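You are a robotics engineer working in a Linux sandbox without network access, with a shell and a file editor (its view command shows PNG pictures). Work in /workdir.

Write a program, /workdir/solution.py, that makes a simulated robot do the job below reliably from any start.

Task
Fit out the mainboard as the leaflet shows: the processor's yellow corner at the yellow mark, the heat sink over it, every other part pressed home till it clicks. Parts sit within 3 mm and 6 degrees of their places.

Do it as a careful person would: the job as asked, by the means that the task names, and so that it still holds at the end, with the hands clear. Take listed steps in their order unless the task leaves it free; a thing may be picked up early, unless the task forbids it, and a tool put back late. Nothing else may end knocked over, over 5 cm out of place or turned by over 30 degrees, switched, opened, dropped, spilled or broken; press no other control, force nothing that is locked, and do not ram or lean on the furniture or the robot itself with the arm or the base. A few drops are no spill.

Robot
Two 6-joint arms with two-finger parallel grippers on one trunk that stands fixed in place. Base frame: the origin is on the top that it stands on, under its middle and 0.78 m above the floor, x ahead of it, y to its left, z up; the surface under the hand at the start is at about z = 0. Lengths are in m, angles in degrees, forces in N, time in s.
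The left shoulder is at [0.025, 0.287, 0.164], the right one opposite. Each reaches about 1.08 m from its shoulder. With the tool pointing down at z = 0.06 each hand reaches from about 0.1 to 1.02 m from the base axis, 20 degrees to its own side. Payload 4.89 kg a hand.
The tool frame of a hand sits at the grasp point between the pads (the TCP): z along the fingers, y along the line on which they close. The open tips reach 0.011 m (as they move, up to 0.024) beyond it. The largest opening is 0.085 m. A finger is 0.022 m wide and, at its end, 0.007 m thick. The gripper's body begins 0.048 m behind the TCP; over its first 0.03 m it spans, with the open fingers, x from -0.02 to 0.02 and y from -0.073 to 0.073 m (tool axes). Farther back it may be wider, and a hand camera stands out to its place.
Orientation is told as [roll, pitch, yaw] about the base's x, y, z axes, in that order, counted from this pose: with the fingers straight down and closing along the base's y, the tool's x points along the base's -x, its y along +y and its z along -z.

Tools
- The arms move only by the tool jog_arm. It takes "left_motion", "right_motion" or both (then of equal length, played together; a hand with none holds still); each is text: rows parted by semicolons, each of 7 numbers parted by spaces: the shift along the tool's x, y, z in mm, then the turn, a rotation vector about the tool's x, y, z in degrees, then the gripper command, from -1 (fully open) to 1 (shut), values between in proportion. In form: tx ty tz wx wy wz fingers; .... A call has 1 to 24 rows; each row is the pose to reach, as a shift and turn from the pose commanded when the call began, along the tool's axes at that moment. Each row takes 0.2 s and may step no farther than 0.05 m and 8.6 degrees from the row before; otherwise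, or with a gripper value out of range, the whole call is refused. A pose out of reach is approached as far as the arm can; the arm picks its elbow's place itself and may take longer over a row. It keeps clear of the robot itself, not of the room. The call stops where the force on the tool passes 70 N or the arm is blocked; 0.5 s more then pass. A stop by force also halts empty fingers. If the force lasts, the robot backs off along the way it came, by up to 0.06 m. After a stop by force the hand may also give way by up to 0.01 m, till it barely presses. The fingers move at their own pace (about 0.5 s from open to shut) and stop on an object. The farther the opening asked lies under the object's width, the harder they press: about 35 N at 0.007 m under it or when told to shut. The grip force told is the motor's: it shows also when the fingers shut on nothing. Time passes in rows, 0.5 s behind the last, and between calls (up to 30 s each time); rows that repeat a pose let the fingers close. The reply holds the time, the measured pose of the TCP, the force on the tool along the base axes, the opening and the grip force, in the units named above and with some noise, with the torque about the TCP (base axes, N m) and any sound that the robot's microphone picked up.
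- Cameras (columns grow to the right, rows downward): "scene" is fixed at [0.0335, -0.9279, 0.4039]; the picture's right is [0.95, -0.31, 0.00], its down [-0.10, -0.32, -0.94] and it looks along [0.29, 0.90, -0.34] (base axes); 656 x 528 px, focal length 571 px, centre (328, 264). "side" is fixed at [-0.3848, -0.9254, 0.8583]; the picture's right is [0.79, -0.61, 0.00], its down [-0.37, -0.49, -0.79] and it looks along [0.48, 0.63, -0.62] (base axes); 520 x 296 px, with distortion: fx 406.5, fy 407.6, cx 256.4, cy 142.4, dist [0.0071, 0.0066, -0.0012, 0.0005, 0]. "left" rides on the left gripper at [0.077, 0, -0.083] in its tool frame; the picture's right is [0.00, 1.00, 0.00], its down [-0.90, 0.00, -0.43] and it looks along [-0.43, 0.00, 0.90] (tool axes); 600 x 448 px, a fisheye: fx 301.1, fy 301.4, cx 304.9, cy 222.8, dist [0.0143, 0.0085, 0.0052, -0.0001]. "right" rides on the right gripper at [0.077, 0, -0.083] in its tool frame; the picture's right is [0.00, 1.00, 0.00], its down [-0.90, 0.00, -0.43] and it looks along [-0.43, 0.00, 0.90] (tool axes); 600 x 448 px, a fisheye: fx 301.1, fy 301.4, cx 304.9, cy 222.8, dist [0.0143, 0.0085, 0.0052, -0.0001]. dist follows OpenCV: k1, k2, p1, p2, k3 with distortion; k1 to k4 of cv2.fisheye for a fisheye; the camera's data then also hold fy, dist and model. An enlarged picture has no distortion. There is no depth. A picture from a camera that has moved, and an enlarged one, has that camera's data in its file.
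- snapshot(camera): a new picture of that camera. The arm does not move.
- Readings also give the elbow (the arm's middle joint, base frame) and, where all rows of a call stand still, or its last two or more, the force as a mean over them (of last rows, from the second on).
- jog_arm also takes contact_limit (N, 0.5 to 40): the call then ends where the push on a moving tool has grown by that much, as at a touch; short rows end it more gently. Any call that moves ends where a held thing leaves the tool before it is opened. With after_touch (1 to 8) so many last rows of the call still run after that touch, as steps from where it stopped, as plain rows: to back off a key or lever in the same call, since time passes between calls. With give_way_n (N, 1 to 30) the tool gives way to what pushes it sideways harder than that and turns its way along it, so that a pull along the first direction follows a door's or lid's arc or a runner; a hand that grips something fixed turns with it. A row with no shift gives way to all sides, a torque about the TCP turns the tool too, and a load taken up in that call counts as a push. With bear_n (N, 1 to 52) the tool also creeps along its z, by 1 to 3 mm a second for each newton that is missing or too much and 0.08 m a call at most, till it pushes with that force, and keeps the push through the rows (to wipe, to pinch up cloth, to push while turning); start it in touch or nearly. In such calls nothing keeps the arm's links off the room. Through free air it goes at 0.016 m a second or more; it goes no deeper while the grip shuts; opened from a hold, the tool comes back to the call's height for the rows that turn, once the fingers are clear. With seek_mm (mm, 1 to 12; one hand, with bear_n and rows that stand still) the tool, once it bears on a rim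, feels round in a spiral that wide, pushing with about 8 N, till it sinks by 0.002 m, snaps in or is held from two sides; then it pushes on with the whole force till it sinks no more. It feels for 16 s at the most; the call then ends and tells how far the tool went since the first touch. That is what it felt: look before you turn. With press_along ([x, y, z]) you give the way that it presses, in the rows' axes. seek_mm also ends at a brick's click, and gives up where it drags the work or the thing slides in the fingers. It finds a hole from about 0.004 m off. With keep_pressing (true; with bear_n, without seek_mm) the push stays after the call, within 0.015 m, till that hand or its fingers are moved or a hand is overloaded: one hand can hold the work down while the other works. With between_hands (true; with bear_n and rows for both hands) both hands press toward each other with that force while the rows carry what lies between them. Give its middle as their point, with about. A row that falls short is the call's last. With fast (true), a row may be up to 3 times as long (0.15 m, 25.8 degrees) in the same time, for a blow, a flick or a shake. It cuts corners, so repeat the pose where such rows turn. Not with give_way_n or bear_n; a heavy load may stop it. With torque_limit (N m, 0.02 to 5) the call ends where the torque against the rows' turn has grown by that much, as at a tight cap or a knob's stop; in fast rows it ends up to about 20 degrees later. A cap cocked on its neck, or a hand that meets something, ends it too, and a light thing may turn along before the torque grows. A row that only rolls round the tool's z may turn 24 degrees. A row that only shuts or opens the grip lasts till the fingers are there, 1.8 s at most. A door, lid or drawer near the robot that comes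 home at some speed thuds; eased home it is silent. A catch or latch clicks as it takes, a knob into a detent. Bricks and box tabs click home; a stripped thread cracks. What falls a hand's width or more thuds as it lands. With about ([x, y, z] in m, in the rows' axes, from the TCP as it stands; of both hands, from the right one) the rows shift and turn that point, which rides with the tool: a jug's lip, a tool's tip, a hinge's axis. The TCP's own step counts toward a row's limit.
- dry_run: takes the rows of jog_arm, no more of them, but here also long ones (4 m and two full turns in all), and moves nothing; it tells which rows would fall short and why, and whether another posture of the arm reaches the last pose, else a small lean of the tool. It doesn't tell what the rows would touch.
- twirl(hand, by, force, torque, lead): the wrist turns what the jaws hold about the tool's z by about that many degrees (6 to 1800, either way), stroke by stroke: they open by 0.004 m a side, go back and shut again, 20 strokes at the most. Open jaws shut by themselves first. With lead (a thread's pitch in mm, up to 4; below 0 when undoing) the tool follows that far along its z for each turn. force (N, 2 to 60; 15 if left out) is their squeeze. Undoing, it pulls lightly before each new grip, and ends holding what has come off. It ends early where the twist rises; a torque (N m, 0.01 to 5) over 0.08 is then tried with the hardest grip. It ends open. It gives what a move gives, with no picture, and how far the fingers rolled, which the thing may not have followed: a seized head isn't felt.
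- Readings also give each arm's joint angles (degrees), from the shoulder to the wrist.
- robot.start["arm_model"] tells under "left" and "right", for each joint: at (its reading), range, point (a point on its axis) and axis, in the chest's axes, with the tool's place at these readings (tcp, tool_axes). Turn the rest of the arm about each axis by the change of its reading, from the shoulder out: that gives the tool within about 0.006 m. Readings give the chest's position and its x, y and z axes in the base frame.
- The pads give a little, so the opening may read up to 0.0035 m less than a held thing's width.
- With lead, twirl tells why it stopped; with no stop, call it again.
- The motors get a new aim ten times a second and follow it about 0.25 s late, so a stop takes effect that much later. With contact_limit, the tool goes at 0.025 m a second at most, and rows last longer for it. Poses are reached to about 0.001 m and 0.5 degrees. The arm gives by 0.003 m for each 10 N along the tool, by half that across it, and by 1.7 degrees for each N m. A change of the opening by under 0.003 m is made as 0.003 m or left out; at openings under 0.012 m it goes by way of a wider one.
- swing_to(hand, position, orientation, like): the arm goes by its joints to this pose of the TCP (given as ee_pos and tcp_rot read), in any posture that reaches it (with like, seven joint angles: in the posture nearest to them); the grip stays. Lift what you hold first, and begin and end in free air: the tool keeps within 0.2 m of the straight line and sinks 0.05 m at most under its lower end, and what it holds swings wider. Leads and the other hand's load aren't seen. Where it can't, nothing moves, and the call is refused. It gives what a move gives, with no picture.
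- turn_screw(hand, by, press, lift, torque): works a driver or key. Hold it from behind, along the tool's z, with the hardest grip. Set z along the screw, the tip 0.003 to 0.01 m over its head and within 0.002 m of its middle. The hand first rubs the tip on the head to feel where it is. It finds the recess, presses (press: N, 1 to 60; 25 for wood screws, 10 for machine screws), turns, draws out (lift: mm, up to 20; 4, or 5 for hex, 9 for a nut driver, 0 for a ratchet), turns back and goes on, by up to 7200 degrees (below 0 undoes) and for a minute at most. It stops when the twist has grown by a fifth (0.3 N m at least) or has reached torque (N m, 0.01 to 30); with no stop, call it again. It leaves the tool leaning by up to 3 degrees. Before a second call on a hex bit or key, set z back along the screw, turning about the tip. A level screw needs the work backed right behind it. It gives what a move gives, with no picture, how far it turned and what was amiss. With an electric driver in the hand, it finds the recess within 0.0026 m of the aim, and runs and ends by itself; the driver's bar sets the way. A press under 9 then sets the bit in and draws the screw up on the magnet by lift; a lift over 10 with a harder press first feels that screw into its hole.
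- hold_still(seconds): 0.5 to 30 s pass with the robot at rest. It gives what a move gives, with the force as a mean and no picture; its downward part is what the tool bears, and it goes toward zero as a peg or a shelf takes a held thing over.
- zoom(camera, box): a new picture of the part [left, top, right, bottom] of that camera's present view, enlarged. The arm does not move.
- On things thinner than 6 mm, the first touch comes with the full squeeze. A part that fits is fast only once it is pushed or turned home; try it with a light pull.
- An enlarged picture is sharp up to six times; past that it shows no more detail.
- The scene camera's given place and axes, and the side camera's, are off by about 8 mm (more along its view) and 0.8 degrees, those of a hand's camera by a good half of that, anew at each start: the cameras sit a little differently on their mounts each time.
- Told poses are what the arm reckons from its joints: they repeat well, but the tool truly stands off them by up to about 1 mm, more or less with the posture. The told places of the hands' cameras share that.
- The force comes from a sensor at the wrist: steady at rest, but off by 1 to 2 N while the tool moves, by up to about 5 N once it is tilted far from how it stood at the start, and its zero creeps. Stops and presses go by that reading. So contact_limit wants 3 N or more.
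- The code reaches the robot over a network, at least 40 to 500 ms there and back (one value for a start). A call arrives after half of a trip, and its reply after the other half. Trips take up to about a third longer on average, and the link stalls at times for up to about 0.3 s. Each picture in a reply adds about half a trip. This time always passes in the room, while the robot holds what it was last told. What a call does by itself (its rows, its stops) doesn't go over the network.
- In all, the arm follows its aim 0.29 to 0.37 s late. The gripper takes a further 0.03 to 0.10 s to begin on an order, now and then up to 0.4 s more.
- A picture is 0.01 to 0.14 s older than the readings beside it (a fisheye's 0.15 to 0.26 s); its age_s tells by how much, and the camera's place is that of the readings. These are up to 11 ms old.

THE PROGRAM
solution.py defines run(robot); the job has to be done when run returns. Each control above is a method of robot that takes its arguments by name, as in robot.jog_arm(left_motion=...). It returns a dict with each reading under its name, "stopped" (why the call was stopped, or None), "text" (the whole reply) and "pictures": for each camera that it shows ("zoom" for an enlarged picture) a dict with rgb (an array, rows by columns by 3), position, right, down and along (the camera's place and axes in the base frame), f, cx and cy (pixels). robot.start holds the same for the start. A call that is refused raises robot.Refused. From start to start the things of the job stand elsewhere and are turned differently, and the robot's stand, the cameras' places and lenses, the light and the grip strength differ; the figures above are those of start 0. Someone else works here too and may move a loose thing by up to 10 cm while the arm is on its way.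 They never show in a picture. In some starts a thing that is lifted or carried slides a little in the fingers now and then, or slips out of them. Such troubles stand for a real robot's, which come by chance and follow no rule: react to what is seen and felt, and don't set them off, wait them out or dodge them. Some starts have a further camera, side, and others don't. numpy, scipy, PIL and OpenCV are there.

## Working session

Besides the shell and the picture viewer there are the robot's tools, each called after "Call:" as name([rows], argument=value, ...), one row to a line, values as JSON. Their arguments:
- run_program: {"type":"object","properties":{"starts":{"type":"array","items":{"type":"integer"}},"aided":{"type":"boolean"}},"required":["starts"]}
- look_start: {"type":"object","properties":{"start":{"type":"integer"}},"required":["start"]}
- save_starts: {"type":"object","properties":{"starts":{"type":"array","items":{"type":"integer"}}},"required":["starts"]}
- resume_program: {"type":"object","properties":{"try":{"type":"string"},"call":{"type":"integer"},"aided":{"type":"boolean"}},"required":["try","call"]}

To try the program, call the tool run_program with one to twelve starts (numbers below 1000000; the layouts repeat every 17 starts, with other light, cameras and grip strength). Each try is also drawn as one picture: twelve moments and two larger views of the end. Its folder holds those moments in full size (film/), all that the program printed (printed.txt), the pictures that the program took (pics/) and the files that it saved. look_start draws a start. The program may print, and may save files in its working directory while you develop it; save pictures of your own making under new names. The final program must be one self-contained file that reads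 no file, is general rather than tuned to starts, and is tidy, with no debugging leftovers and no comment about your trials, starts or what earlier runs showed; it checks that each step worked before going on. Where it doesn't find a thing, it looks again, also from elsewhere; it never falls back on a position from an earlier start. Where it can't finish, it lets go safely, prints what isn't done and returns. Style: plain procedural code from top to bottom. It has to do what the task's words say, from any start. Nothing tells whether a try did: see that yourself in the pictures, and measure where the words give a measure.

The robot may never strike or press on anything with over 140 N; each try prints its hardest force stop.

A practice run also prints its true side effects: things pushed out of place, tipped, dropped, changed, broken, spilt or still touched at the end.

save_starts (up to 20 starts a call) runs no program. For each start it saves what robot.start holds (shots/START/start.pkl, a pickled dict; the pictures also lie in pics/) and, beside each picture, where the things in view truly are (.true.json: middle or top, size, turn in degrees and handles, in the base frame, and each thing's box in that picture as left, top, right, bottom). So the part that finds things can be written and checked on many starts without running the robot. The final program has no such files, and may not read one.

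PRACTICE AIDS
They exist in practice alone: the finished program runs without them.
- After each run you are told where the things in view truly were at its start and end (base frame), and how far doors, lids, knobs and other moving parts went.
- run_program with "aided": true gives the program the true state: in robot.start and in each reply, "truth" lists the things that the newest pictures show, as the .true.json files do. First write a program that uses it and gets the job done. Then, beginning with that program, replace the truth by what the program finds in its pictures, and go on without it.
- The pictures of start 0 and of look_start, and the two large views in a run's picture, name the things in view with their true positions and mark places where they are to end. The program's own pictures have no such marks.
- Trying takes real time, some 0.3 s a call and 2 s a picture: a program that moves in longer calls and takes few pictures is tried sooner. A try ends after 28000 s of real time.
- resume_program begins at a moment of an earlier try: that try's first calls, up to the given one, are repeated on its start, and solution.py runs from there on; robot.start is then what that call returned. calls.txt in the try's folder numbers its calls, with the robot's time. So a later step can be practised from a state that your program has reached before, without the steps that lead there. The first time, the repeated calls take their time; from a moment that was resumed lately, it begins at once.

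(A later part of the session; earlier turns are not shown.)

```bash
cd /workdir; cat src/i_handle.py
```

```text
# ---------------------------------------------------------------- handling one part

clicked = set()  # the names of the parts that have been heard to click home
overlooked = {}  # by name: where a part wasn't made out when it was to be gripped; if it is found there again, it is there
SLIDES = ([(down, 0, swing) for down in (0, 3, 6, 9, 12, 15) for swing in (0, 7, -7, 15, -15)]
          + [(down, aside, swing) for down in (0, 3, 6) for aside in (2.5, -2.5) for swing in (0, 7, -7)]
          + [(down, 0, swing) for down in (0, 3) for swing in (23, -23, 31, -31)])  # how a part may slide in the fingers
SAGS = [(sag, twist) for sag in np.arange(0, 10, 1.5) for twist in (0, 2, -2)]  # how a card may sag from a pinch of its bracket
TIPS = dict(pose=DOWN @ shift(z=-tip_ahead(0)), width=0, way=None)  # the shut finger tips on a spot, as a grasp


def widest_opening(tool, width, around, spares=(14, 10, 7, 4.5)):
    """How far the fingers can open round a part without coming nearer to other things than need be."""
    rooms = [gap(carried(tool, finger_solids(width, min(WIDEST, width + spare))), around, 2.5) for spare in spares]
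    return min(WIDEST, width + next(spare for spare, room in zip(spares, rooms) if room > rooms[-1] - 0.1))


def back_off(hand, distance=45.0):
    return slide(hand, aim_of(hand) @ shift(z=-distance), 15)


def rise(hand, height, **options):
    return slide(hand, shift(z=height) @ aim_of(hand), 8, **options)


def height_over(hand, pose):
    return (tool_of(hand) - pose)[2, 3]


def close_up(hand, name):
    return zoom(hand, ball(middle_of(name), 1.15 * KINDS[things[name]["kind"]]["radius"] + 4))


def force_on(hand):
    return np.array(call("hold_still", seconds=0.5)[hand + "_wrist_force"])


def stand_comes_along(hand, name):
    """Whether the stand from which a part has just been lifted hangs on it."""
    stands = [stand for stand in FIXTURES[1:] if stand in things and gap(solids_of(name), solids_of(stand), 2) < 2]
    if not stands or "stands" not in HANDLING[NAMES[name]]:
        return False
    load = (now["unladen"] - force_on(hand))[2]
    DEBUG("note", "load", load)
    return load > 3 or load > 1.4 and not see_fixture(hand, stands[0], things[name]["pose"][:3, 3])


def grip(name, hand, grasp):
    """Shuts the fingers on a part. Gives what went wrong, or None."""
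    tool = things[name]["pose"] @ grasp["pose"]
    opening_asked[hand] = widest_opening(tool, grasp["width"], standing_about([name]))
    trouble = travel(hand, tool @ shift(z=-45), [tool])
    if trouble:
        return trouble
    view, now["unladen"] = close_up(hand, name), force_on(hand)
    pose, score = fit_thing(name, [view], (0.7, 0.7, 0.4, 0.5, 0.5, 1), shift(*middle_of(name)),
                            round_about(things[name]["pose"]), 1 if in_hand(name) else 0.65)
    DEBUG("pre", name, view, pose, score)
    seen = score > 0.22 and filled(NAMES[name], pose, [outline_view(view, name)]) > 0.55 - 0.5 * max(0.0, score - 0.4)
    if not (seen or in_hand(name) or np.linalg.norm(overlooked.get(name, np.inf) - middle_of(name)) < 3):
        overlooked[name] = middle_of(name)
        return "not where it was"
    things[name]["pose"] = pose
    tool = pose @ grasp["pose"]
    if slide(hand, tool, 15, contact_limit=7):
        if to_step(inverse(tool) @ tool_of(hand))[2] < -2.5:
            DEBUG("blocked", hand)
            back_off(hand)
            return "something in the way"
        rise(hand, 0.7)
    DEBUG("down", hand)
    set_fingers(hand, grasp["width"] - 12 if grasp["width"] > 30 else 0)
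    DEBUG("shut", hand)
    if not -3 < opening_of(hand) - grasp["width"] < 2 or opening_of(hand) < 0.6:
        set_fingers(hand, widest_opening(tool, max(grasp["width"], opening_of(hand)), standing_about([name])))
        back_off(hand)
        return "missed"
    off = to_step(inverse(tool_of(hand)) @ tool)
    held[hand] = name, from_step(off * [1, 0, 1, 0, 1, 0]) @ inverse(grasp["pose"])
    things[name]["pose"] = tool_of(hand) @ held[hand][1]
    view = with_covers(close_up(hand, name), name)
    DEBUG("save", "ref", view)
    grip_width[hand], grip_edges[hand] = opening_of(hand), edges_on(KINDS[NAMES[name]]["shape"], things[name]["pose"], view)
    handled.add(name)
    return None


def take(name, hand, grasp):
    """Picks a part up, or takes it over from the other hand. Gives what went wrong, or None."""
    trouble, tool = grip(name, hand, grasp), aim_of(hand)
    if trouble:
        return trouble
    if held[OTHER[hand]]:
        let_go(OTHER[hand])
        park(OTHER[hand], ASIDE)
    trouble = rise(hand, 25, contact_limit=8)
    DEBUG("lifted", hand)
    if still_holds(hand) and trouble and height_over(hand, tool) < 6:
        jog(hand, [tool])
        let_go(hand)
        return "sits fast"
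    if still_holds(hand) and stand_comes_along(hand, name):
        slide(hand, tool, 5, contact_limit=7)
        let_go(hand)
        return "its stand comes along"
    return trouble if still_holds(hand) else "slipped out"


def still_holds(hand):
    """Tells whether the part is in the fingers. If it has slipped out, it is taken to lie below them."""
    if held[hand] and opening_of(hand) < max(0.5 * grip_width[hand], grip_width[hand] - 7):
        name = held[hand][0]
        things[name]["pose"], held[hand] = tool_of(hand) @ held[hand][1], None
        things[name]["pose"][2, 3] -= middle_of(name)[2] - 12
        things[name]["doubtful"] = True
        dropped.add(name)
        DEBUG("lost", hand)
    return held[hand] is not None


def see_in_hand(hand, from_aside=False):
    """Brings what is known of the held part's place in the fingers up to date, for it may have slid.

    The edges that it showed when it was gripped tell how far, or else its shape as the other hand sees it from aside.
    """
    name, tool, from_aside = held[hand][0], tool_of(hand), from_aside and not held[OTHER[hand]]
    shape, pads = KINDS[NAMES[name]]["shape"], tool @ shift(z=15)
    before = things[name]["pose"] = tool @ held[hand][1]
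    views = look_round(OTHER[hand], outline_of(name), name) if from_aside else []
    views = [with_covers(view, name) for view in [close_up(hand, name), *views]]
    if from_aside:
        park(OTHER[hand], ASIDE)
        now["hand"] = hand
    starts = [shift(z=-down) @ pads @ shift(aside) @ turn(EY, swing) @ inverse(pads) @ before for down, aside, swing in SLIDES]
    slid, _ = best_fit(shape if views[1:] else grip_edges[hand], starts, views, (1, 0.2, 1.2, 0.7, 3, 0.7), pads, 0.8)
    if views[1:]:
        hinge = frame(pads[:3, 3], before[:3, 0], before[:3, 2])
        starts = [hinge @ turn(EX, sag) @ turn(EZ, twist) @ inverse(hinge) @ pose for pose in (slid, before) for sag, twist in SAGS]
        slid, _ = best_fit(shape, starts, views, (1, 0.5, 1.2, 2, 3, 2), pads, 0.95, (3, 2, 1.2, 0.7, 0.5))
    pose, score = fit_edges(shape, slid, views, (0.5, 0.15, 0.7, 0.5, 2, 0.5), axes=pads)
    DEBUG("note", "slid", to_step(inverse(pads) @ slid @ inverse(before) @ pads).round(1), _, len(grip_edges[hand]["points"]))
    DEBUG("hand", name, views, pose, score)
    things[name]["pose"] = pose
    held[hand] = name, inverse(tool) @ pose


def see_fixture(hand, fixture, spot):
    """Brings the fixture's pose up to date, as the hand sees it from where it is. Tells whether it is there."""
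    view = zoom(hand, ball(spot, 75))
    pose, score = fit_thing(fixture, [view], (0.7, 0.7, 0.4, 0.1, 0.1, 0.2), shift(*spot), reaches=(1.5, 1.0, 0.7, 0.5))
    DEBUG("seat", fixture, view, pose, score)
    if score > 0.25:
        things[fixture]["pose"] = pose
    return score > 0.25


def press(hand, force, **options):
    """Pushes straight down. The arm would spring outward under the load, so the tool is drawn in meanwhile."""
    inward = unit((apply(MIRROR[hand], SHOULDER) - aim_of(hand)[:3, 3]) * [1, 1, 0]) * (0 if options else 0.05 * force)
    jog(hand, [shift(*share * inward) @ aim_of(hand) for share in (0.2, 0.6, 1, 1, 1)], bear_n=force,
        press_along=[float(n) for n in -tool_of(hand)[2, :3]], **options)
    DEBUG("press", hand)


def press_home(hand, travel_left):
    """Presses harder each time, till it clicks or the tool has sunk farther than the part can. Tells whether it clicked."""
    clicks, start = now["clicks"], aim_of(hand)
    for force in (33, 42, 50):
        press(hand, force)
        if now["clicks"] > clicks or -height_over(hand, start) > travel_left + 1.5:
            break
        jog(hand, [shift(*(start - aim_of(hand))[:2, 3]) @ aim_of(hand)])
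    return now["clicks"] > clicks


def let_go(hand):
    name, tool = held[hand][0], tool_of(hand)
    things[name]["pose"] = tool @ held[hand][1]
    held[hand] = None
    dropped.discard(name)
    set_fingers(hand, widest_opening(tool, opening_of(hand), standing_about([name]), (10, 7, 4.5)))
    DEBUG("open", hand)
    back_off(hand)


def hover(hand, fixture, place, from_aside, followed=False):
    """Brings the held part over its place on a fixture or on the bench, and looks at both. Gives what went wrong, or None."""
    name = held[hand][0]
    above = shift(z=HANDLING[NAMES[name]]["entry"] + 16)
    trouble = travel(hand, above @ placed_on(fixture, place)[0] @ inverse(held[hand][1]))
    if not still_holds(hand) or trouble:
        return trouble or "slipped out"
    if fixture and not (see_fixture(hand, fixture, placed_on(fixture, place)[0, :3, 3]) or fixture == "board" or followed):
        return hover(hand, fixture, place, from_aside, True) if follow(fixture) and still_holds(hand) else "its place is gone"
    see_in_hand(hand, from_aside)
    tool = placed_on(fixture, place)[0] @ inverse(held[hand][1])
    lowest, around = shift(z=HANDLING[NAMES[name]].get("short", 0.7)) @ tool, standing_about()
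    if gap(carried(lowest, finger_solids(*[grip_width[hand]] * 2)), around) < -1.5 or arm_room(hand, lowest, around) < -4:
        return "has slid in the fingers"
    return travel(hand, above @ tool) if np.abs(to_step(inverse(above @ tool) @ tool_of(hand))).max() > 5 else None


def put(hand, fixture, place, home=False, wary=False):
    """Sets the held part down at its place on a fixture or on the bench; with home, presses it till it clicks.

    With wary, and always for a card, the other hand first looks at how it is held. Gives what went wrong, or None.
    """
    trouble = hover(hand, fixture, place, bool(fixture) and (wary or "card" in held[hand][0]))
    if not still_holds(hand) or trouble:
        return trouble or "slipped out"
    name, seat, clicks = held[hand][0], placed_on(fixture, place)[0], now["clicks"]
    handling, tool = HANDLING[NAMES[name]], seat @ inverse(held[hand][1])
    short, entered = handling.get("short", 1.0), max(handling["entry"] - 1, handling.get("short", 1.0))
    trouble = slide(hand, shift(z=handling["entry"] + 4) @ tool, 6, contact_limit=7)
    if trouble or "blocked" in (slide(hand, shift(z=-4 if fixture else -8) @ tool, 3, contact_limit=5) or ""):
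        rise(hand, 10)
        return "something in the way"
    if not still_holds(hand):
        return "slipped out"
    DEBUG("touch", hand, seat)
    if fixture and height_over(hand, tool) > short:
        press(hand, 9)
        DEBUG("light", hand, seat)
        if height_over(hand, tool) > entered:
            press(hand, 10, seek_mm=3)
            DEBUG("sought", hand, seat)
    if fixture and now["clicks"] <= clicks and not -2.6 < height_over(hand, tool) < entered:
        rise(hand, 20)
        return "doesn't go in"
    if home and now["clicks"] <= clicks and "short" not in handling:
        press_home(hand, height_over(hand, tool))
        DEBUG("pressed", hand, seat)
    let_go(hand)
    if home and now["clicks"] > clicks:
        clicked.add(name)
    return None


def set_down(hand):
    """Puts the held part on a stand or on the bench, wherever that can be done as it is held."""
    name = held[hand][0]
    for fixture, places in [free_stands(name)] * (not riders) + [lying_places(name)]:
        poses, drawbacks = placed_on(fixture, places), np.zeros(len(places))
        for attempt in range(3):
            if not still_holds(hand):
                return
            grasp = dict(pose=inverse(held[hand][1]), width=grip_width[hand], way=None)
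            number = cheapest_reach(hand, grasp, shift(z=0.7) @ poses, lean_costs(poses, grasp, 72, 1.5) + drawbacks,
                                    all_round(hand), joints_of(hand)[5], {})[1]
            if number is not None:
                DEBUG("note", "setting down", fixture, poses[number][:3, 3])
                put(hand, fixture, places[number], wary=attempt > 0)
                drawbacks[number] = np.inf
    if still_holds(hand):
        slide(hand, shift(z=-tool_of(hand)[2, 3]) @ aim_of(hand), contact_limit=5)
        let_go(hand)


def carry(name, plan, fixture, places, home=False):
    """Moves a part as planned; if that fails, it is set down elsewhere. Gives what went wrong, or None."""
    hand, grasp, spin, number = plan
    things[name]["pose"] = things[name]["pose"] @ spin
    trouble = take(name, hand, grasp)
    for wary in (False, True):
        if still_holds(hand):
            trouble = put(hand, fixture, places[number], home, wary)
            if trouble: DEBUG("note", "put failed", trouble)
    if still_holds(hand):
        set_down(hand)
    return trouble


def hand_over(name):
    """Stands up a part that lies flat: one hand holds it out by its edges, the other takes it to its stand.

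    Tells whether a way to do that was found.
    """
    plan = plan_hand_over(name)
    if plan is None:
        return False
    giver, grasp, meeting, offers = plan
    DEBUG("note", "HAND OVER", giver, grasp["way"], to_step(meeting), len(offers))
    if take(name, giver, grasp) is None and travel(giver, meeting @ grasp["pose"]) is None and still_holds(giver):
        see_in_hand(giver)
        now["hand"] = OTHER[giver]
        for offer in offers[:4]:
            if held[giver]:
                trouble = take(name, OTHER[giver], offer)
                DEBUG("note", "offer", offer["way"], trouble)
    for hand in HANDS:
        if still_holds(hand):
            set_down(hand)
    return True


def wriggle_free(hand, name, other):
    """Pulls the card in this hand away from the one in the other hand, twisting it to and fro. Tells whether it came free."""
    start, way = tool_of(hand), unit((middle_of(name) - middle_of(other)) * [1, 1, 0])
    joint = inverse(start) @ shift(*(middle_of(name) + middle_of(other)) / 2)
    for _ in range(20):
        rows = [aim_of(hand) @ joint @ turn(EZ, 10 * np.sin(n * np.pi / 4)) @ inverse(joint) for n in range(17)]
        jog(hand, rows, bear_n=44, press_along=[float(n) for n in way @ tool_of(hand)[:3, :3]])
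        DEBUG("wriggled", hand)
        DEBUG("other", OTHER[hand])
        if not (still_holds(hand) and still_holds(OTHER[hand])):
            return False
        if way @ (tool_of(hand) - start)[:3, 3] > 65:
            return True
    return False


def pull_apart(name, other):
    """Parts two cards that touch: one hand holds out the first; if the other comes along, the other hand pulls it off.

    Tells whether a way to do that was found.
    """
    plan = plan_parting(name, other)
    if plan is None:
        return False
    hand, grasp, meeting, offer = plan
    lay, trouble = things[other]["pose"], take(name, hand, grasp)
    riders[other] = inverse(things[name]["pose"] @ grasp["pose"]) @ lay
    if not trouble and travel(hand, meeting @ grasp["pose"]) is None and still_holds(hand):
        things[name]["pose"], things[other]["pose"] = tool_of(hand) @ held[hand][1], tool_of(hand) @ riders[other]
        if grip(other, OTHER[hand], offer) is None and wriggle_free(OTHER[hand], other, name):
            riders.clear()
        elif held[hand] and held[OTHER[hand]]:
            let_go(OTHER[hand])
    for side in (OTHER[hand], hand):
        if still_holds(side):
            set_down(side)
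    if riders.pop(other, None) is not None:
        things[other]["pose"] = lay
    return True


def hover_tips(name, spots, costs, pinched=False):
    """Brings the finger tips of a hand over one of these poses at a part, shut or ready to pinch its edge.

    Gives the hand and the number of the spot, or None and None.
    """
    for hand in (now["hand"], OTHER[now["hand"]]):
        number = cheapest_reach(hand, TIPS, shift(z=1) @ spots, costs, all_round(hand, [name]), joints_of(hand)[5], {})[1]
        if number is not None:
            tool = spots[number] @ TIPS["pose"]
            opening_asked[hand] = widest_opening(tool, 3, standing_about([name]), (22, 14, 8)) if pinched else 0
            if travel(hand, shift(z=20) @ tool) is None:
                return hand, number
    return None, None


def push_in(name, seat):
    """Presses a part that is in its seat home with the finger tips; a card is pinched upright by its edge for that.

    Tells whether it clicked.
    """
    form, pinched = KINDS[things[name]["kind"]], "card" in name
    top = form["top"] - 2.8 if pinched else form["middle"][2] + form["size"][2] / 2 - 0.1
    spots = shift(z=(things[name]["pose"] - seat)[2, 3] + top) @ seat @ np.array(QUARTERS[1::2] if pinched else SPINS)
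    hand, number = hover_tips(name, spots, np.zeros(len(spots)), pinched)
    if hand is None:
        return False
    tool, clicks, opening = spots[number] @ TIPS["pose"], now["clicks"], opening_asked[hand]
    slide(hand, tool if pinched else shift(z=-3) @ tool, 5, contact_limit=5)
    DEBUG("tips", hand)
    set_fingers(hand, 0)
    DEBUG("shut", hand)
    if now["clicks"] <= clicks and opening_of(hand) < 4.5:
        press_home(hand, HANDLING[things[name]["kind"]]["entry"])
    set_fingers(hand, opening / 2)
    back_off(hand)
    return now["clicks"] > clicks


def nudge(name):
    """Pushes a part that the fingers can't get round toward free room, with their tips. Tells whether it went easily."""
    middle, around, pose, radius = middle_of(name), standing_about([name]), things[name]["pose"], KINDS[NAMES[name]]["radius"]
    corners = apply(pose, KINDS[NAMES[name]]["shape"]["corners"]) - middle
    low, top = corners[:, 2].min(), corners[:, 2].max()
    walls = around[around[:, 2] + extents(around)[:, 2] > middle[2] + low + 1]
    probes = [rod(point, point + 0.1 * EZ, 0)[None] for point in outline_of(name)]
    pushes = []
    for spin in turn(EZ, heading(pose[:3, 0])) @ np.array(SPINS if radius < 40 else QUARTERS):
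        steps = [shift(*length * spin[:3, 0]) for length in range(0, 51, 5)]
        tight = np.array([gap(carried(step, solids_of(name)), walls, 1) for step in steps])
        rooms = np.array([np.mean([gap(carried(step, probe), walls, 22) for probe in probes]) for step in steps])
        for height in (low + 1.6, 0, top - 1.6):
            spot = shift(*middle) @ spin @ shift(-radius - 15, 0, height)
            for _ in range(5):
                fingers = carried(spot @ TIPS["pose"], finger_solids(0, 0))
                spot = spot @ shift(gap(fingers, solids_of(name), 99) - 2)
            blocked = (tight < tight[0] - 1) | [gap(carried(step, fingers), around, 1) < 0.3 for step in steps]
            gains = np.where(np.cumsum(blocked) > 0, -99, rooms - rooms[0] - 0.05 * np.arange(len(steps)))
            if gains.max() > 0.5:
                pushes.append((0.1 * abs(height) - gains.max(), spot, steps[np.argmax(gains)]))
    if not pushes:
        return False
    costs, spots, steps = (np.array(column) for column in zip(*pushes))
    hand, number = hover_tips(name, spots, costs)
    if hand is None:
        return False
    tool = spots[number] @ TIPS["pose"]
    DEBUG("note", "nudge", to_step(spots[number]), steps[number][:3, 3], costs[number])
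    stuck = slide(hand, tool, 6, contact_limit=4)
    if not stuck:
        at_rest = force_on(hand)
        stuck = any(slide(hand, pose, 5, contact_limit=5) or np.linalg.norm(force_on(hand) - at_rest) > 2.2
                    for pose in line(tool, steps[number] @ tool, 8))
        things[name]["pose"] = shift(*(tool_of(hand) - tool)[:2, 3]) @ things[name]["pose"]
        DEBUG("nudged", hand)
        slide(hand, shift(*-2 * unit(steps[number][:3, 3])) @ aim_of(hand))
    back_off(hand)
    return not stuck
```

```bash
cd /workdir; cat src/j_job.py; cat dbg.py; cat t27.py
```

```text
# ---------------------------------------------------------------- keeping track of things

first_views = []  # the bench as it was at the start


def nearer_hand(point):
    return now["hand"] if abs(point[1]) < 130 or held[now["hand"]] else "left" if point[1] > 0 else "right"


def find_all(views, names):
    """Looks for these things all over the bench; for those still missing once more, when the rest is known."""
    missing = list(names)
    for _ in range(2):
        missing = [name for name in missing if not find(name, views, *bench_area())]
    return missing


def look_over_bench():
    """Gets to know the cameras and the bench. Gives the names of the things that weren't found."""
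    views = {hand: survey(hand) for hand in HANDS}
    for hand in HANDS:
        set_gains(hand, views[hand])
    both = views["right"] + views["left"]
    centre = board_middle(both)
    for hand in [] if centre is None else HANDS[::-1]:
        if not calibrate(hand, centre, views[hand]):
            calibrate(hand, centre + [-15, 10, 0], views[hand])
    for view in both:
        view["pose"] = view["tool"] @ mount[view["hand"]]
        DEBUG("save", "sur", view)
    first_views.extend(both)
    missing = find_all(both, NAMES)
    return missing and find_all(survey("right", 70) + survey("left", 70), missing)


def settle(name):
    """Spins a round part's frame till its x points up. A part alone on the bench lies flat on it, unless it is a card."""
    if HANDLING.get(NAMES[name], {}).get("turns") is SPINS:
        things[name]["pose"] = things[name]["pose"] @ turn(EZ, heading(things[name]["pose"][2, :3]))
    pose, corners = things[name]["pose"], KINDS[NAMES[name]]["shape"]["corners"]
    flat = levelled(NAMES[name], pose)
    if (NAMES[name] in HANDLING and "card" not in name and flat[2, :3] @ pose[2, :3] > 0.95
            and apply(pose, corners)[:, 2].min() < 3 and gap(solids_of(name), on_bench([name]), 3) > 2):
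        things[name]["pose"] = shift(z=-apply(flat, corners)[:, 2].min()) @ flat


def look_closely(name):
    """Looks at a thing from two sides, again if it isn't where it was taken to be. Tells whether it is there."""
    for _ in range(3):
        centre, radius = middle_of(name), KINDS[NAMES[name]]["radius"]
        hand = nearer_hand(centre)
        views = look_round(hand, outline_of(name), name) or look_round(OTHER[hand], outline_of(name), name)
        found = bool(views) and find(name, views, centre - 1.5 * radius - 25, centre + 1.5 * radius + 25)
        DEBUG("close", name, views)
        settle(name)
        if not found or np.linalg.norm(middle_of(name) - centre) < 0.4 * radius + 10:
            return found
    return False


def search_views(name, attempt):
    """New pictures in which to look for a thing, and the corners of where to look; wider at each attempt."""
    DEBUG("note", "searching", name, attempt)
    if attempt >= 2:
        return changes_since(first_views) if attempt == 2 else survey("right", 70) + survey("left", 70), *bench_area()
    centre = middle_of(name) * [1, 1, 0]
    patch = level_grid(centre - 90, centre + 91, 10, 45).reshape(-1, 3)
    views = look_round(nearer_hand(centre), patch, name, 3, 230) if attempt else changes_since(best_views(first_views, patch, 4))
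    return views, centre - 200, centre + 200


def search(name):
    """Looks for a thing round about where it was, then all over the bench. Tells whether it was found."""
    before = things.get(name)
    for attempt in range(0 if before else 2, 4):
        views, low, high = search_views(name, attempt)
        for _ in range(3):
            if not find(name, views, low, high, 0.35):
                break
            DEBUG("close", name, views)
            guess = things[name]["pose"]
            if look_closely(name):
                return True
            for view in views:
                tints_of(view)[silhouette(view, guess, KINDS[NAMES[name]]["shape"]["corners"]) > 0] = TINTS.index("mat")
            del things[name]
            things.update({name: before} if before else {})
    return False


def parts_on(fixture):
    return [name for name in loose_near(solids_of(fixture), 2, dropped) if middle_of(name)[2] > 12]


def follow(fixture):
    """Makes sure of where a fixture is, and tells whether it is there. What stands on it is taken to have moved with it."""
    before, parts = things[fixture]["pose"], parts_on(fixture)
    found = look_closely(fixture) or search(fixture)
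    for name in parts:
        things[name]["pose"] = things[fixture]["pose"] @ inverse(before) @ things[name]["pose"]
    return found


def locate(name):
    """Makes sure of where a part is. If it has left its place on a stand, the stand may have been moved with it."""
    if name not in things or things[name].get("doubtful"):
        return search(name)
    before, stands = things[name], [stand for stand in FIXTURES[1:] if stand in things and name in parts_on(stand)]
    found = look_closely(name)
    if stands and not (found and np.abs(things[name]["pose"] - before["pose"]).max() < 6):
        things[name] = before
        follow(stands[0])
        found = look_closely(name)
    return found or search(name)


def seat_offset(name, step):
    """How the part stands off its seat, in the seat's frame, where it is turned as near to it as it may be."""
    kind_name, fixture, place = step
    off = inverse(things[fixture]["pose"] @ place) @ things[name]["pose"]
    if HANDLING[kind_name]["turns"] is SPINS:
        return to_step(frame(off[:3, 3], EX, off[:3, 2]))
    return min((to_step(off @ other) for other in HANDLING[kind_name]["turns"]), key=lambda step: np.linalg.norm(step[3:]))


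def in_seat(name, step):
    off = seat_offset(name, step)
    return np.hypot(*off[:2]) < 3 and off[2] < HANDLING[step[0]]["entry"] + 1 and np.linalg.norm(off[3:]) < 12


def lies_flush(name, step):
    off = seat_offset(name, step)
    return np.hypot(*off[:2]) < 2 and off[2] < 1.5 and np.linalg.norm(off[3:]) < 4


def see_seated(name, step):
    """Looks at a part that has been set on its seat. Tells whether it is in it."""
    views = look_round(now["hand"], outline_of(name), name)
    seat = things[name]["pose"] @ inverse(from_step(seat_offset(name, step)))
    pose, score = fit_thing(name, views, (1, 1, 1.5, 2, 2, 2), shift(*middle_of(name)), [seat, shift(z=2.5) @ seat], 1)
    DEBUG("seated", name, views, pose, score)
    things[name]["pose"] = pose
    DEBUG("note", "offset", seat_offset(name, step))
    return score > (0.3 if name in clicked else 0.45) and in_seat(name, step)


# ---------------------------------------------------------------- deciding what to do next


def loose_near(solids, within, but):
    """The names of the loose parts that come this near to some solids, the nearest first."""
    gaps = {name: gap(solids, solids_of(name), within) for name in things
            if NAMES[name] in HANDLING and name not in fitted and name not in but and not in_hand(name)}
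    return sorted((name for name in gaps if gaps[name] < within), key=gaps.get)


def first_move(name, fixture, seats, stops, shunned):
    """The first move on a way to the part's seat with these stops: a plan, the fixture and the places on it; or None."""
    if not stops:
        plan = plan_move(name, things[fixture]["pose"] @ seats, HANDLING[NAMES[name]].get("lean", 22), shunned)
        return plan and (plan, fixture, seats)
    before = things[name]["pose"]
    stand, places = stops[0](name)
    poses = placed_on(stand, places)
    drawbacks = 3.0 * (stops[0] is lying_places) * (np.linalg.norm((poses - before)[:, :3, 3], axis=1) < 50)
    for _ in range(24 if stops[0] is lying_places else 4):
        plan = plan_move(name, poses, 72, shunned, drawbacks)
        if plan is None:
            break
        things[name]["pose"] = poses[plan[3]]
        onward = first_move(name, fixture, seats, stops[1:], ())
        things[name]["pose"] = before
        if onward:
            return plan, stand, places
        apart = np.abs(poses @ np.array(HANDLING[NAMES[name]]["turns"])[:, None] - poses[plan[3]])
        drawbacks += 2.0 * (apart[..., :3, :3].max(axis=(2, 3)).min(axis=0) < 0.1) + 1.0 * (apart[0, :, :3, 3].max(axis=1) < 30)
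    return None


def next_move(name, fixture, seats, shunned, bench_first):
    """The first move on the shortest way to the part's seat: straight there, or by way of a stand, the bench or both."""
    ways = [(), (free_stands,), (lying_places, free_stands)]
    ways.insert(1 if bench_first else 3, (lying_places,))
    moves = (first_move(name, fixture, seats, stops, shunned) for stops in ways)
    return next(filter(None, moves), None) or tipping_move(name, shunned)


def clear_away(name, spared=()):
    """Moves a part out of the way: to its stand if that can be done, else to a free spot. Tells whether it did."""
    if not locate(name):
        return False
    if uncover(name, spared):
        return True
    stand, places = free_stands(name)
    plan = None
    if stand and not is_upright(name) and "card" not in name:
        plan = plan_move(name, placed_on(stand, places), 72)
    if plan is None:
        stand, places = lying_places(name)
        plan = plan_move(name, places, 72)
    DEBUG("plan", name, plan, stand, places)
    return plan is not None and carry(name, plan, stand, places) is None and locate(name)


def uncover(name, spared=()):
    """Frees a part of another that lies on it or is wedged into it. Tells whether anything was moved."""
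    for other in loose_near(solids_of(name), 1.0, [name, *spared]):
        if "card" in name and "card" in other and locate(other) and gap(solids_of(name), solids_of(other)) < 1:
            lower, upper = sorted((name, other), key=lambda card: middle_of(card)[2])
            if pull_apart(upper, lower) or pull_apart(lower, upper):
                return True
        if middle_of(other)[2] > middle_of(name)[2] + 2 and clear_away(other, [*spared, name]):
            return True
    return False


def make_room(name, fixture, seats):
    """Moves a loose part that may be what keeps this one from being moved, or else nudges this one. Tells whether it did."""
    own = KINDS[NAMES[name]]["solids"]
    stand, places = HANDLING[NAMES[name]].get("stands", (None, []))
    at_stands = [carried(things[stand]["pose"] @ place, own) for place in places
                 if stand in things and not is_upright(name)]
    needed = np.vstack([solids_of(name), carried(things[fixture]["pose"] @ seats[0], own)] + at_stands)
    return (any(clear_away(other) for other in loose_near(needed, 30, [name]))
            or (name in dropped or not is_upright(name)) and nudge(name))


def finish_seating(name, step):
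    """Sees to it that a part that has been set on its seat is right home. Tells whether it is."""
    for pushes in range(3):
        if not see_seated(name, step):
            dropped.add(name)
            if not (locate(name) and in_seat(name, step)):
                clicked.discard(name)
                return False
        dropped.discard(name)
        if not HANDLING[step[0]]["clicks"]:
            return lies_flush(name, step)
        if name in clicked or pushes == 2:
            return name in clicked
        if push_in(name, things[step[1]]["pose"] @ step[2]):
            clicked.add(name)


def is_over_board(name):
    return gap(rod(middle_of(name), middle_of(name) * [1, 1, 0], 0)[None], solids_of("board"), 1) < 1


def do_step(step):
    """Brings a part of this step's kind to its seat, by as many moves as it takes. Tells whether it is home."""
    kind_name, fixture, place = step
    seats = place @ np.array(HANDLING[kind_name]["turns"])
    spare = [name for name in NAMES if NAMES[name] == kind_name and name not in fitted]
    shunned, put_off = {name: [] for name in spare}, set()
    for attempt in range(24):
        name = min(spare, key=lambda name: (name not in things, name in put_off, len(shunned[name]) // 2, name not in dropped,
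                                            name in things and -things[name]["pose"][2, 2].round()))
        if not locate(name):
            spare.remove(name)
            if not spare:
                return False
            continue
        if uncover(name):
            continue
        move = next_move(name, fixture, seats, shunned[name], "card" in name and attempt % 5 < 2)
        if move is None and lies_flush(name, step):
            fitted[name] = step
            return True
        if move is None and kind_name == "memory stick" and hand_over(name):
            continue
        if move is None and name not in put_off and len(spare) > 1 and not is_over_board(name):
            DEBUG("note", "no move; put off", name)
            put_off.add(name)
            continue
        if move is None:
            DEBUG("note", "no move", name)
            shunned[name].append(None)
            if not make_room(name, fixture, seats) and shunned[name].count(None) > 2:
                return False
            continue
        DEBUG("plan", name, *move)
        trouble = carry(name, *move, home=move[1] == fixture and HANDLING[kind_name]["clicks"])
        if trouble: DEBUG("note", "TROUBLE", name, trouble)
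        if in_seat(name, step) if trouble == "sits fast" else not trouble and move[1] == fixture and finish_seating(name, step):
            fitted[name] = step
            return True
        hand, way = move[0][0], move[0][1]["way"]
        if trouble in ("fell short", "no way there"):
            shunned[name] += [hand, (hand, way), (hand, way)]
        else:
            shunned[name] = shunned[name] + [(hand, way)] if trouble or move[1] == fixture else []
    return False


def processor_lies_right():
    """The processor doesn't click, and nothing holds it till the heat sink is on; so it is looked at once more then."""
    return see_seated("processor", fitted["processor"]) and lies_flush("processor", fitted["processor"])


def do_job(undone):
    """Works through these steps, and strikes out those that are done."""
    while undone and "board" in things:
        if undone[0][0] == "round heat sink" and not processor_lies_right() and not do_step(fitted.pop("processor")):
            undone.insert(0, JOB[0])
            return
        if not do_step(undone[0]):
            return
        DEBUG("note", "DONE", undone[0][0])
        undone.pop(0)


def run(robot):
    now.update(robot=robot, reply=robot.start, hand=None)
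    undone = list(JOB)
    try:
        missing = look_over_bench()
        DEBUG("note", "missing", missing)
        do_job(undone)
    except robot.Refused as refusal:
        print("The robot refused a call:", refusal)
    for hand in HANDS:
        if still_holds(hand):
            set_down(hand)
        opening_asked[hand] = WIDEST
        park(hand, ASIDE)
    print("Not done: " + ", ".join(step[0] for step in undone) if undone else "All parts are fitted.")

# ==== DEV ONLY
import pickle,time,re,os
np.set_printoptions(suppress=True,precision=2,linewidth=200)
def overlay(view,items,scale=1,gain=1.3):
    im=(255*(view['rgb'][:,:,::-1]/255.)**(1/gain)).astype('u1'); im=cv2.resize(im,None,fx=scale,fy=scale,interpolation=cv2.INTER_CUBIC)
    for it in items:
        shape,pose=it[:2]; col=it[2] if len(it)>2 else (255,0,255)
        for u in project(view,apply(pose,shape['points'][visible_edges(shape,pose,view)])):
            u=(u+.5)*scale-.5; cv2.circle(im,(int(u[0]*16),int(u[1]*16)),12,col,-1,cv2.LINE_AA,4)
    return im
def save(tag,v):
    d={k:x for k,x in v.items() if k not in('edges','tints','rgb')}; d['jpg']=cv2.imencode('.jpg',v['rgb'][:,:,::-1],[1,97])[1]
    d['things']={n:dict(t) for n,t in things.items()}; d['held']=dict(held); d['gains']=dict(gains)
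    pickle.dump(d,open(tag+'.pkl','wb'))
def keep(tag,view,items=()):
    save(tag,view); cv2.imwrite(tag+'.jpg',overlay(view,items))
def P(T): return to_step(T)
LIMIT=[2600]; COUNT=[0]; PLAIN=('mount','fingers','note'); LASTFIND=[None]; SEEN=set()
def log(*a):
    with open('log.txt','a') as f: print(f"[{now['reply']['clock']:.0f}]",*[round(float(x),2) if isinstance(x,float) else x for x in a],file=f)
def short(n): return n.replace(' heat sink','').replace('memory ','').replace('push ','').replace(' ','')
TRUE={'memory stick':'red memory stick','fan':'processor fan','blue card':'video adapter','yellow card':'network adapter'}
def err(name,T):
    k=NAMES[name]; m=apply(T,KINDS[k]['middle']); tr=now['reply'].get('truth') or []
    if isinstance(tr,dict): tr=tr.get('things',[])
    c=sorted([t for t in tr if t['name']==TRUE.get(k,k)],key=lambda t:np.linalg.norm(np.array(t['centre'])*1000-m))
    return ('TRUE-', (np.array(c[0]['centre'])*1000-m).round(1),'tilt',c[0].get('tilt')) if c else ()
def DEBUG(tag,*a):
    r=now['reply']
    if r['clock']>LIMIT[0]: LIMIT[0]=1e9; log('TIME LIMIT'); raise now['robot'].Refused('time')
    if tag=='save': COUNT[0]+=1; save(f'{COUNT[0]:03d}_{a[0]}',a[1])
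    elif tag in PLAIN:
        log(tag,*a)
        if a and isinstance(a[0],str) and a[0] in('DONE','missing'):
            pickle.dump(dict(things=things,mount=mount,gains=gains,fitted=fitted,now={k:v for k,v in now.items() if k not in('robot','reply')},clock=r['clock'],cpu=time.process_time()),open(f'state{len(fitted):02d}.pk','wb'))
    elif tag=='find':
        LASTFIND[0]=sorted([round(float(t[0]),2) for t in a[1]],reverse=True)[:3]
        if LASTFIND[0][0]<.55: log('find',a[0],LASTFIND[0])
    elif tag=='close':
        name,views=a; COUNT[0]+=1; f=f"{COUNT[0]:03d}_close_{short(name)}"; T=things[name]['pose']
        log(f,len(views),LASTFIND[0],'at',middle_of(name).round(1),'up',T[:3,2],'x',T[:3,0],*err(name,T))
        for k,v in enumerate(views[:6]): v['name']=name; keep(f+'abcdef'[k],v,[(KINDS[NAMES[name]]['shape'],T)])
    elif tag=='change':
        v,before,ch=a; COUNT[0]+=1; save(f'{COUNT[0]:03d}_change',v); cv2.imwrite(f'{COUNT[0]:03d}_changeb.jpg',np.hstack([v['rgb'][:,:,::-1]//(2-ch[:,:,None]),before[:,:,::-1]]))
    elif tag=='plan':
        name,plan,fx,places=a
        log('== PLAN',name,*((plan[0],plan[1]['way'],'cost %.2f'%plan[1]['cost'],'to',fx,P(places[plan[3]]).round(0)) if plan else ('NONE',)),'cpu %.0f'%time.process_time())
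    elif len(a)==4:
        name,view,pose,score=a; COUNT[0]+=1; f=f"{COUNT[0]:03d}_{tag}_{short(name)}"
        log(f,'moved',P(shift(*-middle_of(name))@pose@inverse(things[name]['pose'])@shift(*middle_of(name))).round(1),'score %.2f'%score,*err(name,pose),*(('before',*err(name,things[name]['pose'])) if tag=='hand' and err(name,pose) else ()))
        for k,v in enumerate(view if isinstance(view,list) else [view]):
            v['name']=name; v['fitted']=pose; keep(f+'abc'[k],v,[(KINDS[things[name]['kind']]['shape'],pose)])
    else:
        hand=a[0]; heard=[l for l in r['text'].split('\n') if l.startswith('heard')]; st=r.get('stopped') or ''
        st='touch' if 'changed by as much' in st else st[:160]
        log(tag,tool_of(hand)[:3,3].round(1),'F',np.array(r[hand+'_wrist_force']),'w %.1f'%opening_of(hand),*heard,st,P(inverse(a[1])@tool_of(hand)@held[hand][1]).round(1) if len(a)>1 and held[hand] else "")
        if tag in('sought','lost'): log('   TEXT:',' | '.join(l for l in r['text'].split('\n') if not re.match(r'(left_|right_|chest|clock)',l))[:400])
_ra=robot_agrees
def robot_agrees(hand,poses):
    ok=_ra(hand,poses)
    if not ok:
        key=(hand,tuple(poses[-1][:3,3].round(0)),round(now['reply']['clock']))
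        if key not in SEEN:
            SEEN.add(key); some=[poses[n] for n in np.unique(np.linspace(0,len(poses)-1,24).round().astype(int))]
            log('disagrees',hand,aim_of(hand)[:3,3].round(0),'->',poses[-1][:3,3].round(0),len(poses),now['robot'].dry_run(**rows_text(hand,some))['text'][22:200])
    return ok
_jog=jog
def jog(hand,poses,opening=None,**o):
    st=_jog(hand,poses,opening,**o); t=now['reply']['text']
    if st and ('contact_limit' not in o and 'bear_n' not in o or 'changed by' not in st and 'bear_n' not in o) or ('heard' in t and 'snap' not in t): log('!! jog',hand,st,[l for l in t.split('\n') if l.startswith('heard')],tool_of(hand)[:3,3].round(0),[l[:200] for l in t.split('\n') if 'short' in l])
    return st
exec(open('lib.py').read())
VERB=False
cases={'push pin 1':14,'beeper':4,'regulator heat sink 1':1,'chipset heat sink':3,'fan':15,'processor':0,'coin cell':5,'round heat sink':10,'memory stick 1':6,'blue card':17}
for n in list(cases)[int(sys.argv[1])::2]:
    k=NAMES[n]; step=JOB[cases[n]]; seats=step[2]@np.array(HANDLING[k]['turns'])
    for an,att in (('side',ON_SIDE),('side2',inverse(ON_SIDE)),('end',ON_END),('down',UPSIDE_DOWN)):
        if an!='down' or k in ('chipset heat sink','regulator heat sink') or an=='side2' and 'card' not in n or an in('side','end') and k in('processor','coin cell','round heat sink') or an in('end','down') and 'card' in n or k=='memory stick' and an!='end': continue
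        restore('031_start42','169_close',14); now['hand']='right'; fitted.pop(n,None); things.pop('push pin 4')
        things[n]['pose']=shift(450,-330)@turn(EZ,20)@resting(KINDS[k]['shape'],att); settle(n); out=[]; t=time.time()
        for i in range(5):
            m=next_move(n,step[1],seats,[],False)
            if m is None: out.append('NONE'); break
            plan,fx,pl=m; out.append((plan[0],plan[1]['way'],fx,round(pl[plan[3]][2,3])))
            if fx==step[1]: break
            T=placed_on(fx,pl)[plan[3]]
            things[n]['pose']=T if fx else (T:=T@turn(np.cross(T[2,:3],EZ),-angle_between(T[2,:3],EZ)) if .4<T[2,2]<.6 and k in ('fan','processor','coin cell') else levelled(k,T) if 'card' not in n else T)*0+shift(z=-apply(T,KINDS[k]['shape']['corners'])[:,2].min())@T
        print(n,an,out,'%.0fs'%(time.time()-t),flush=True)
```

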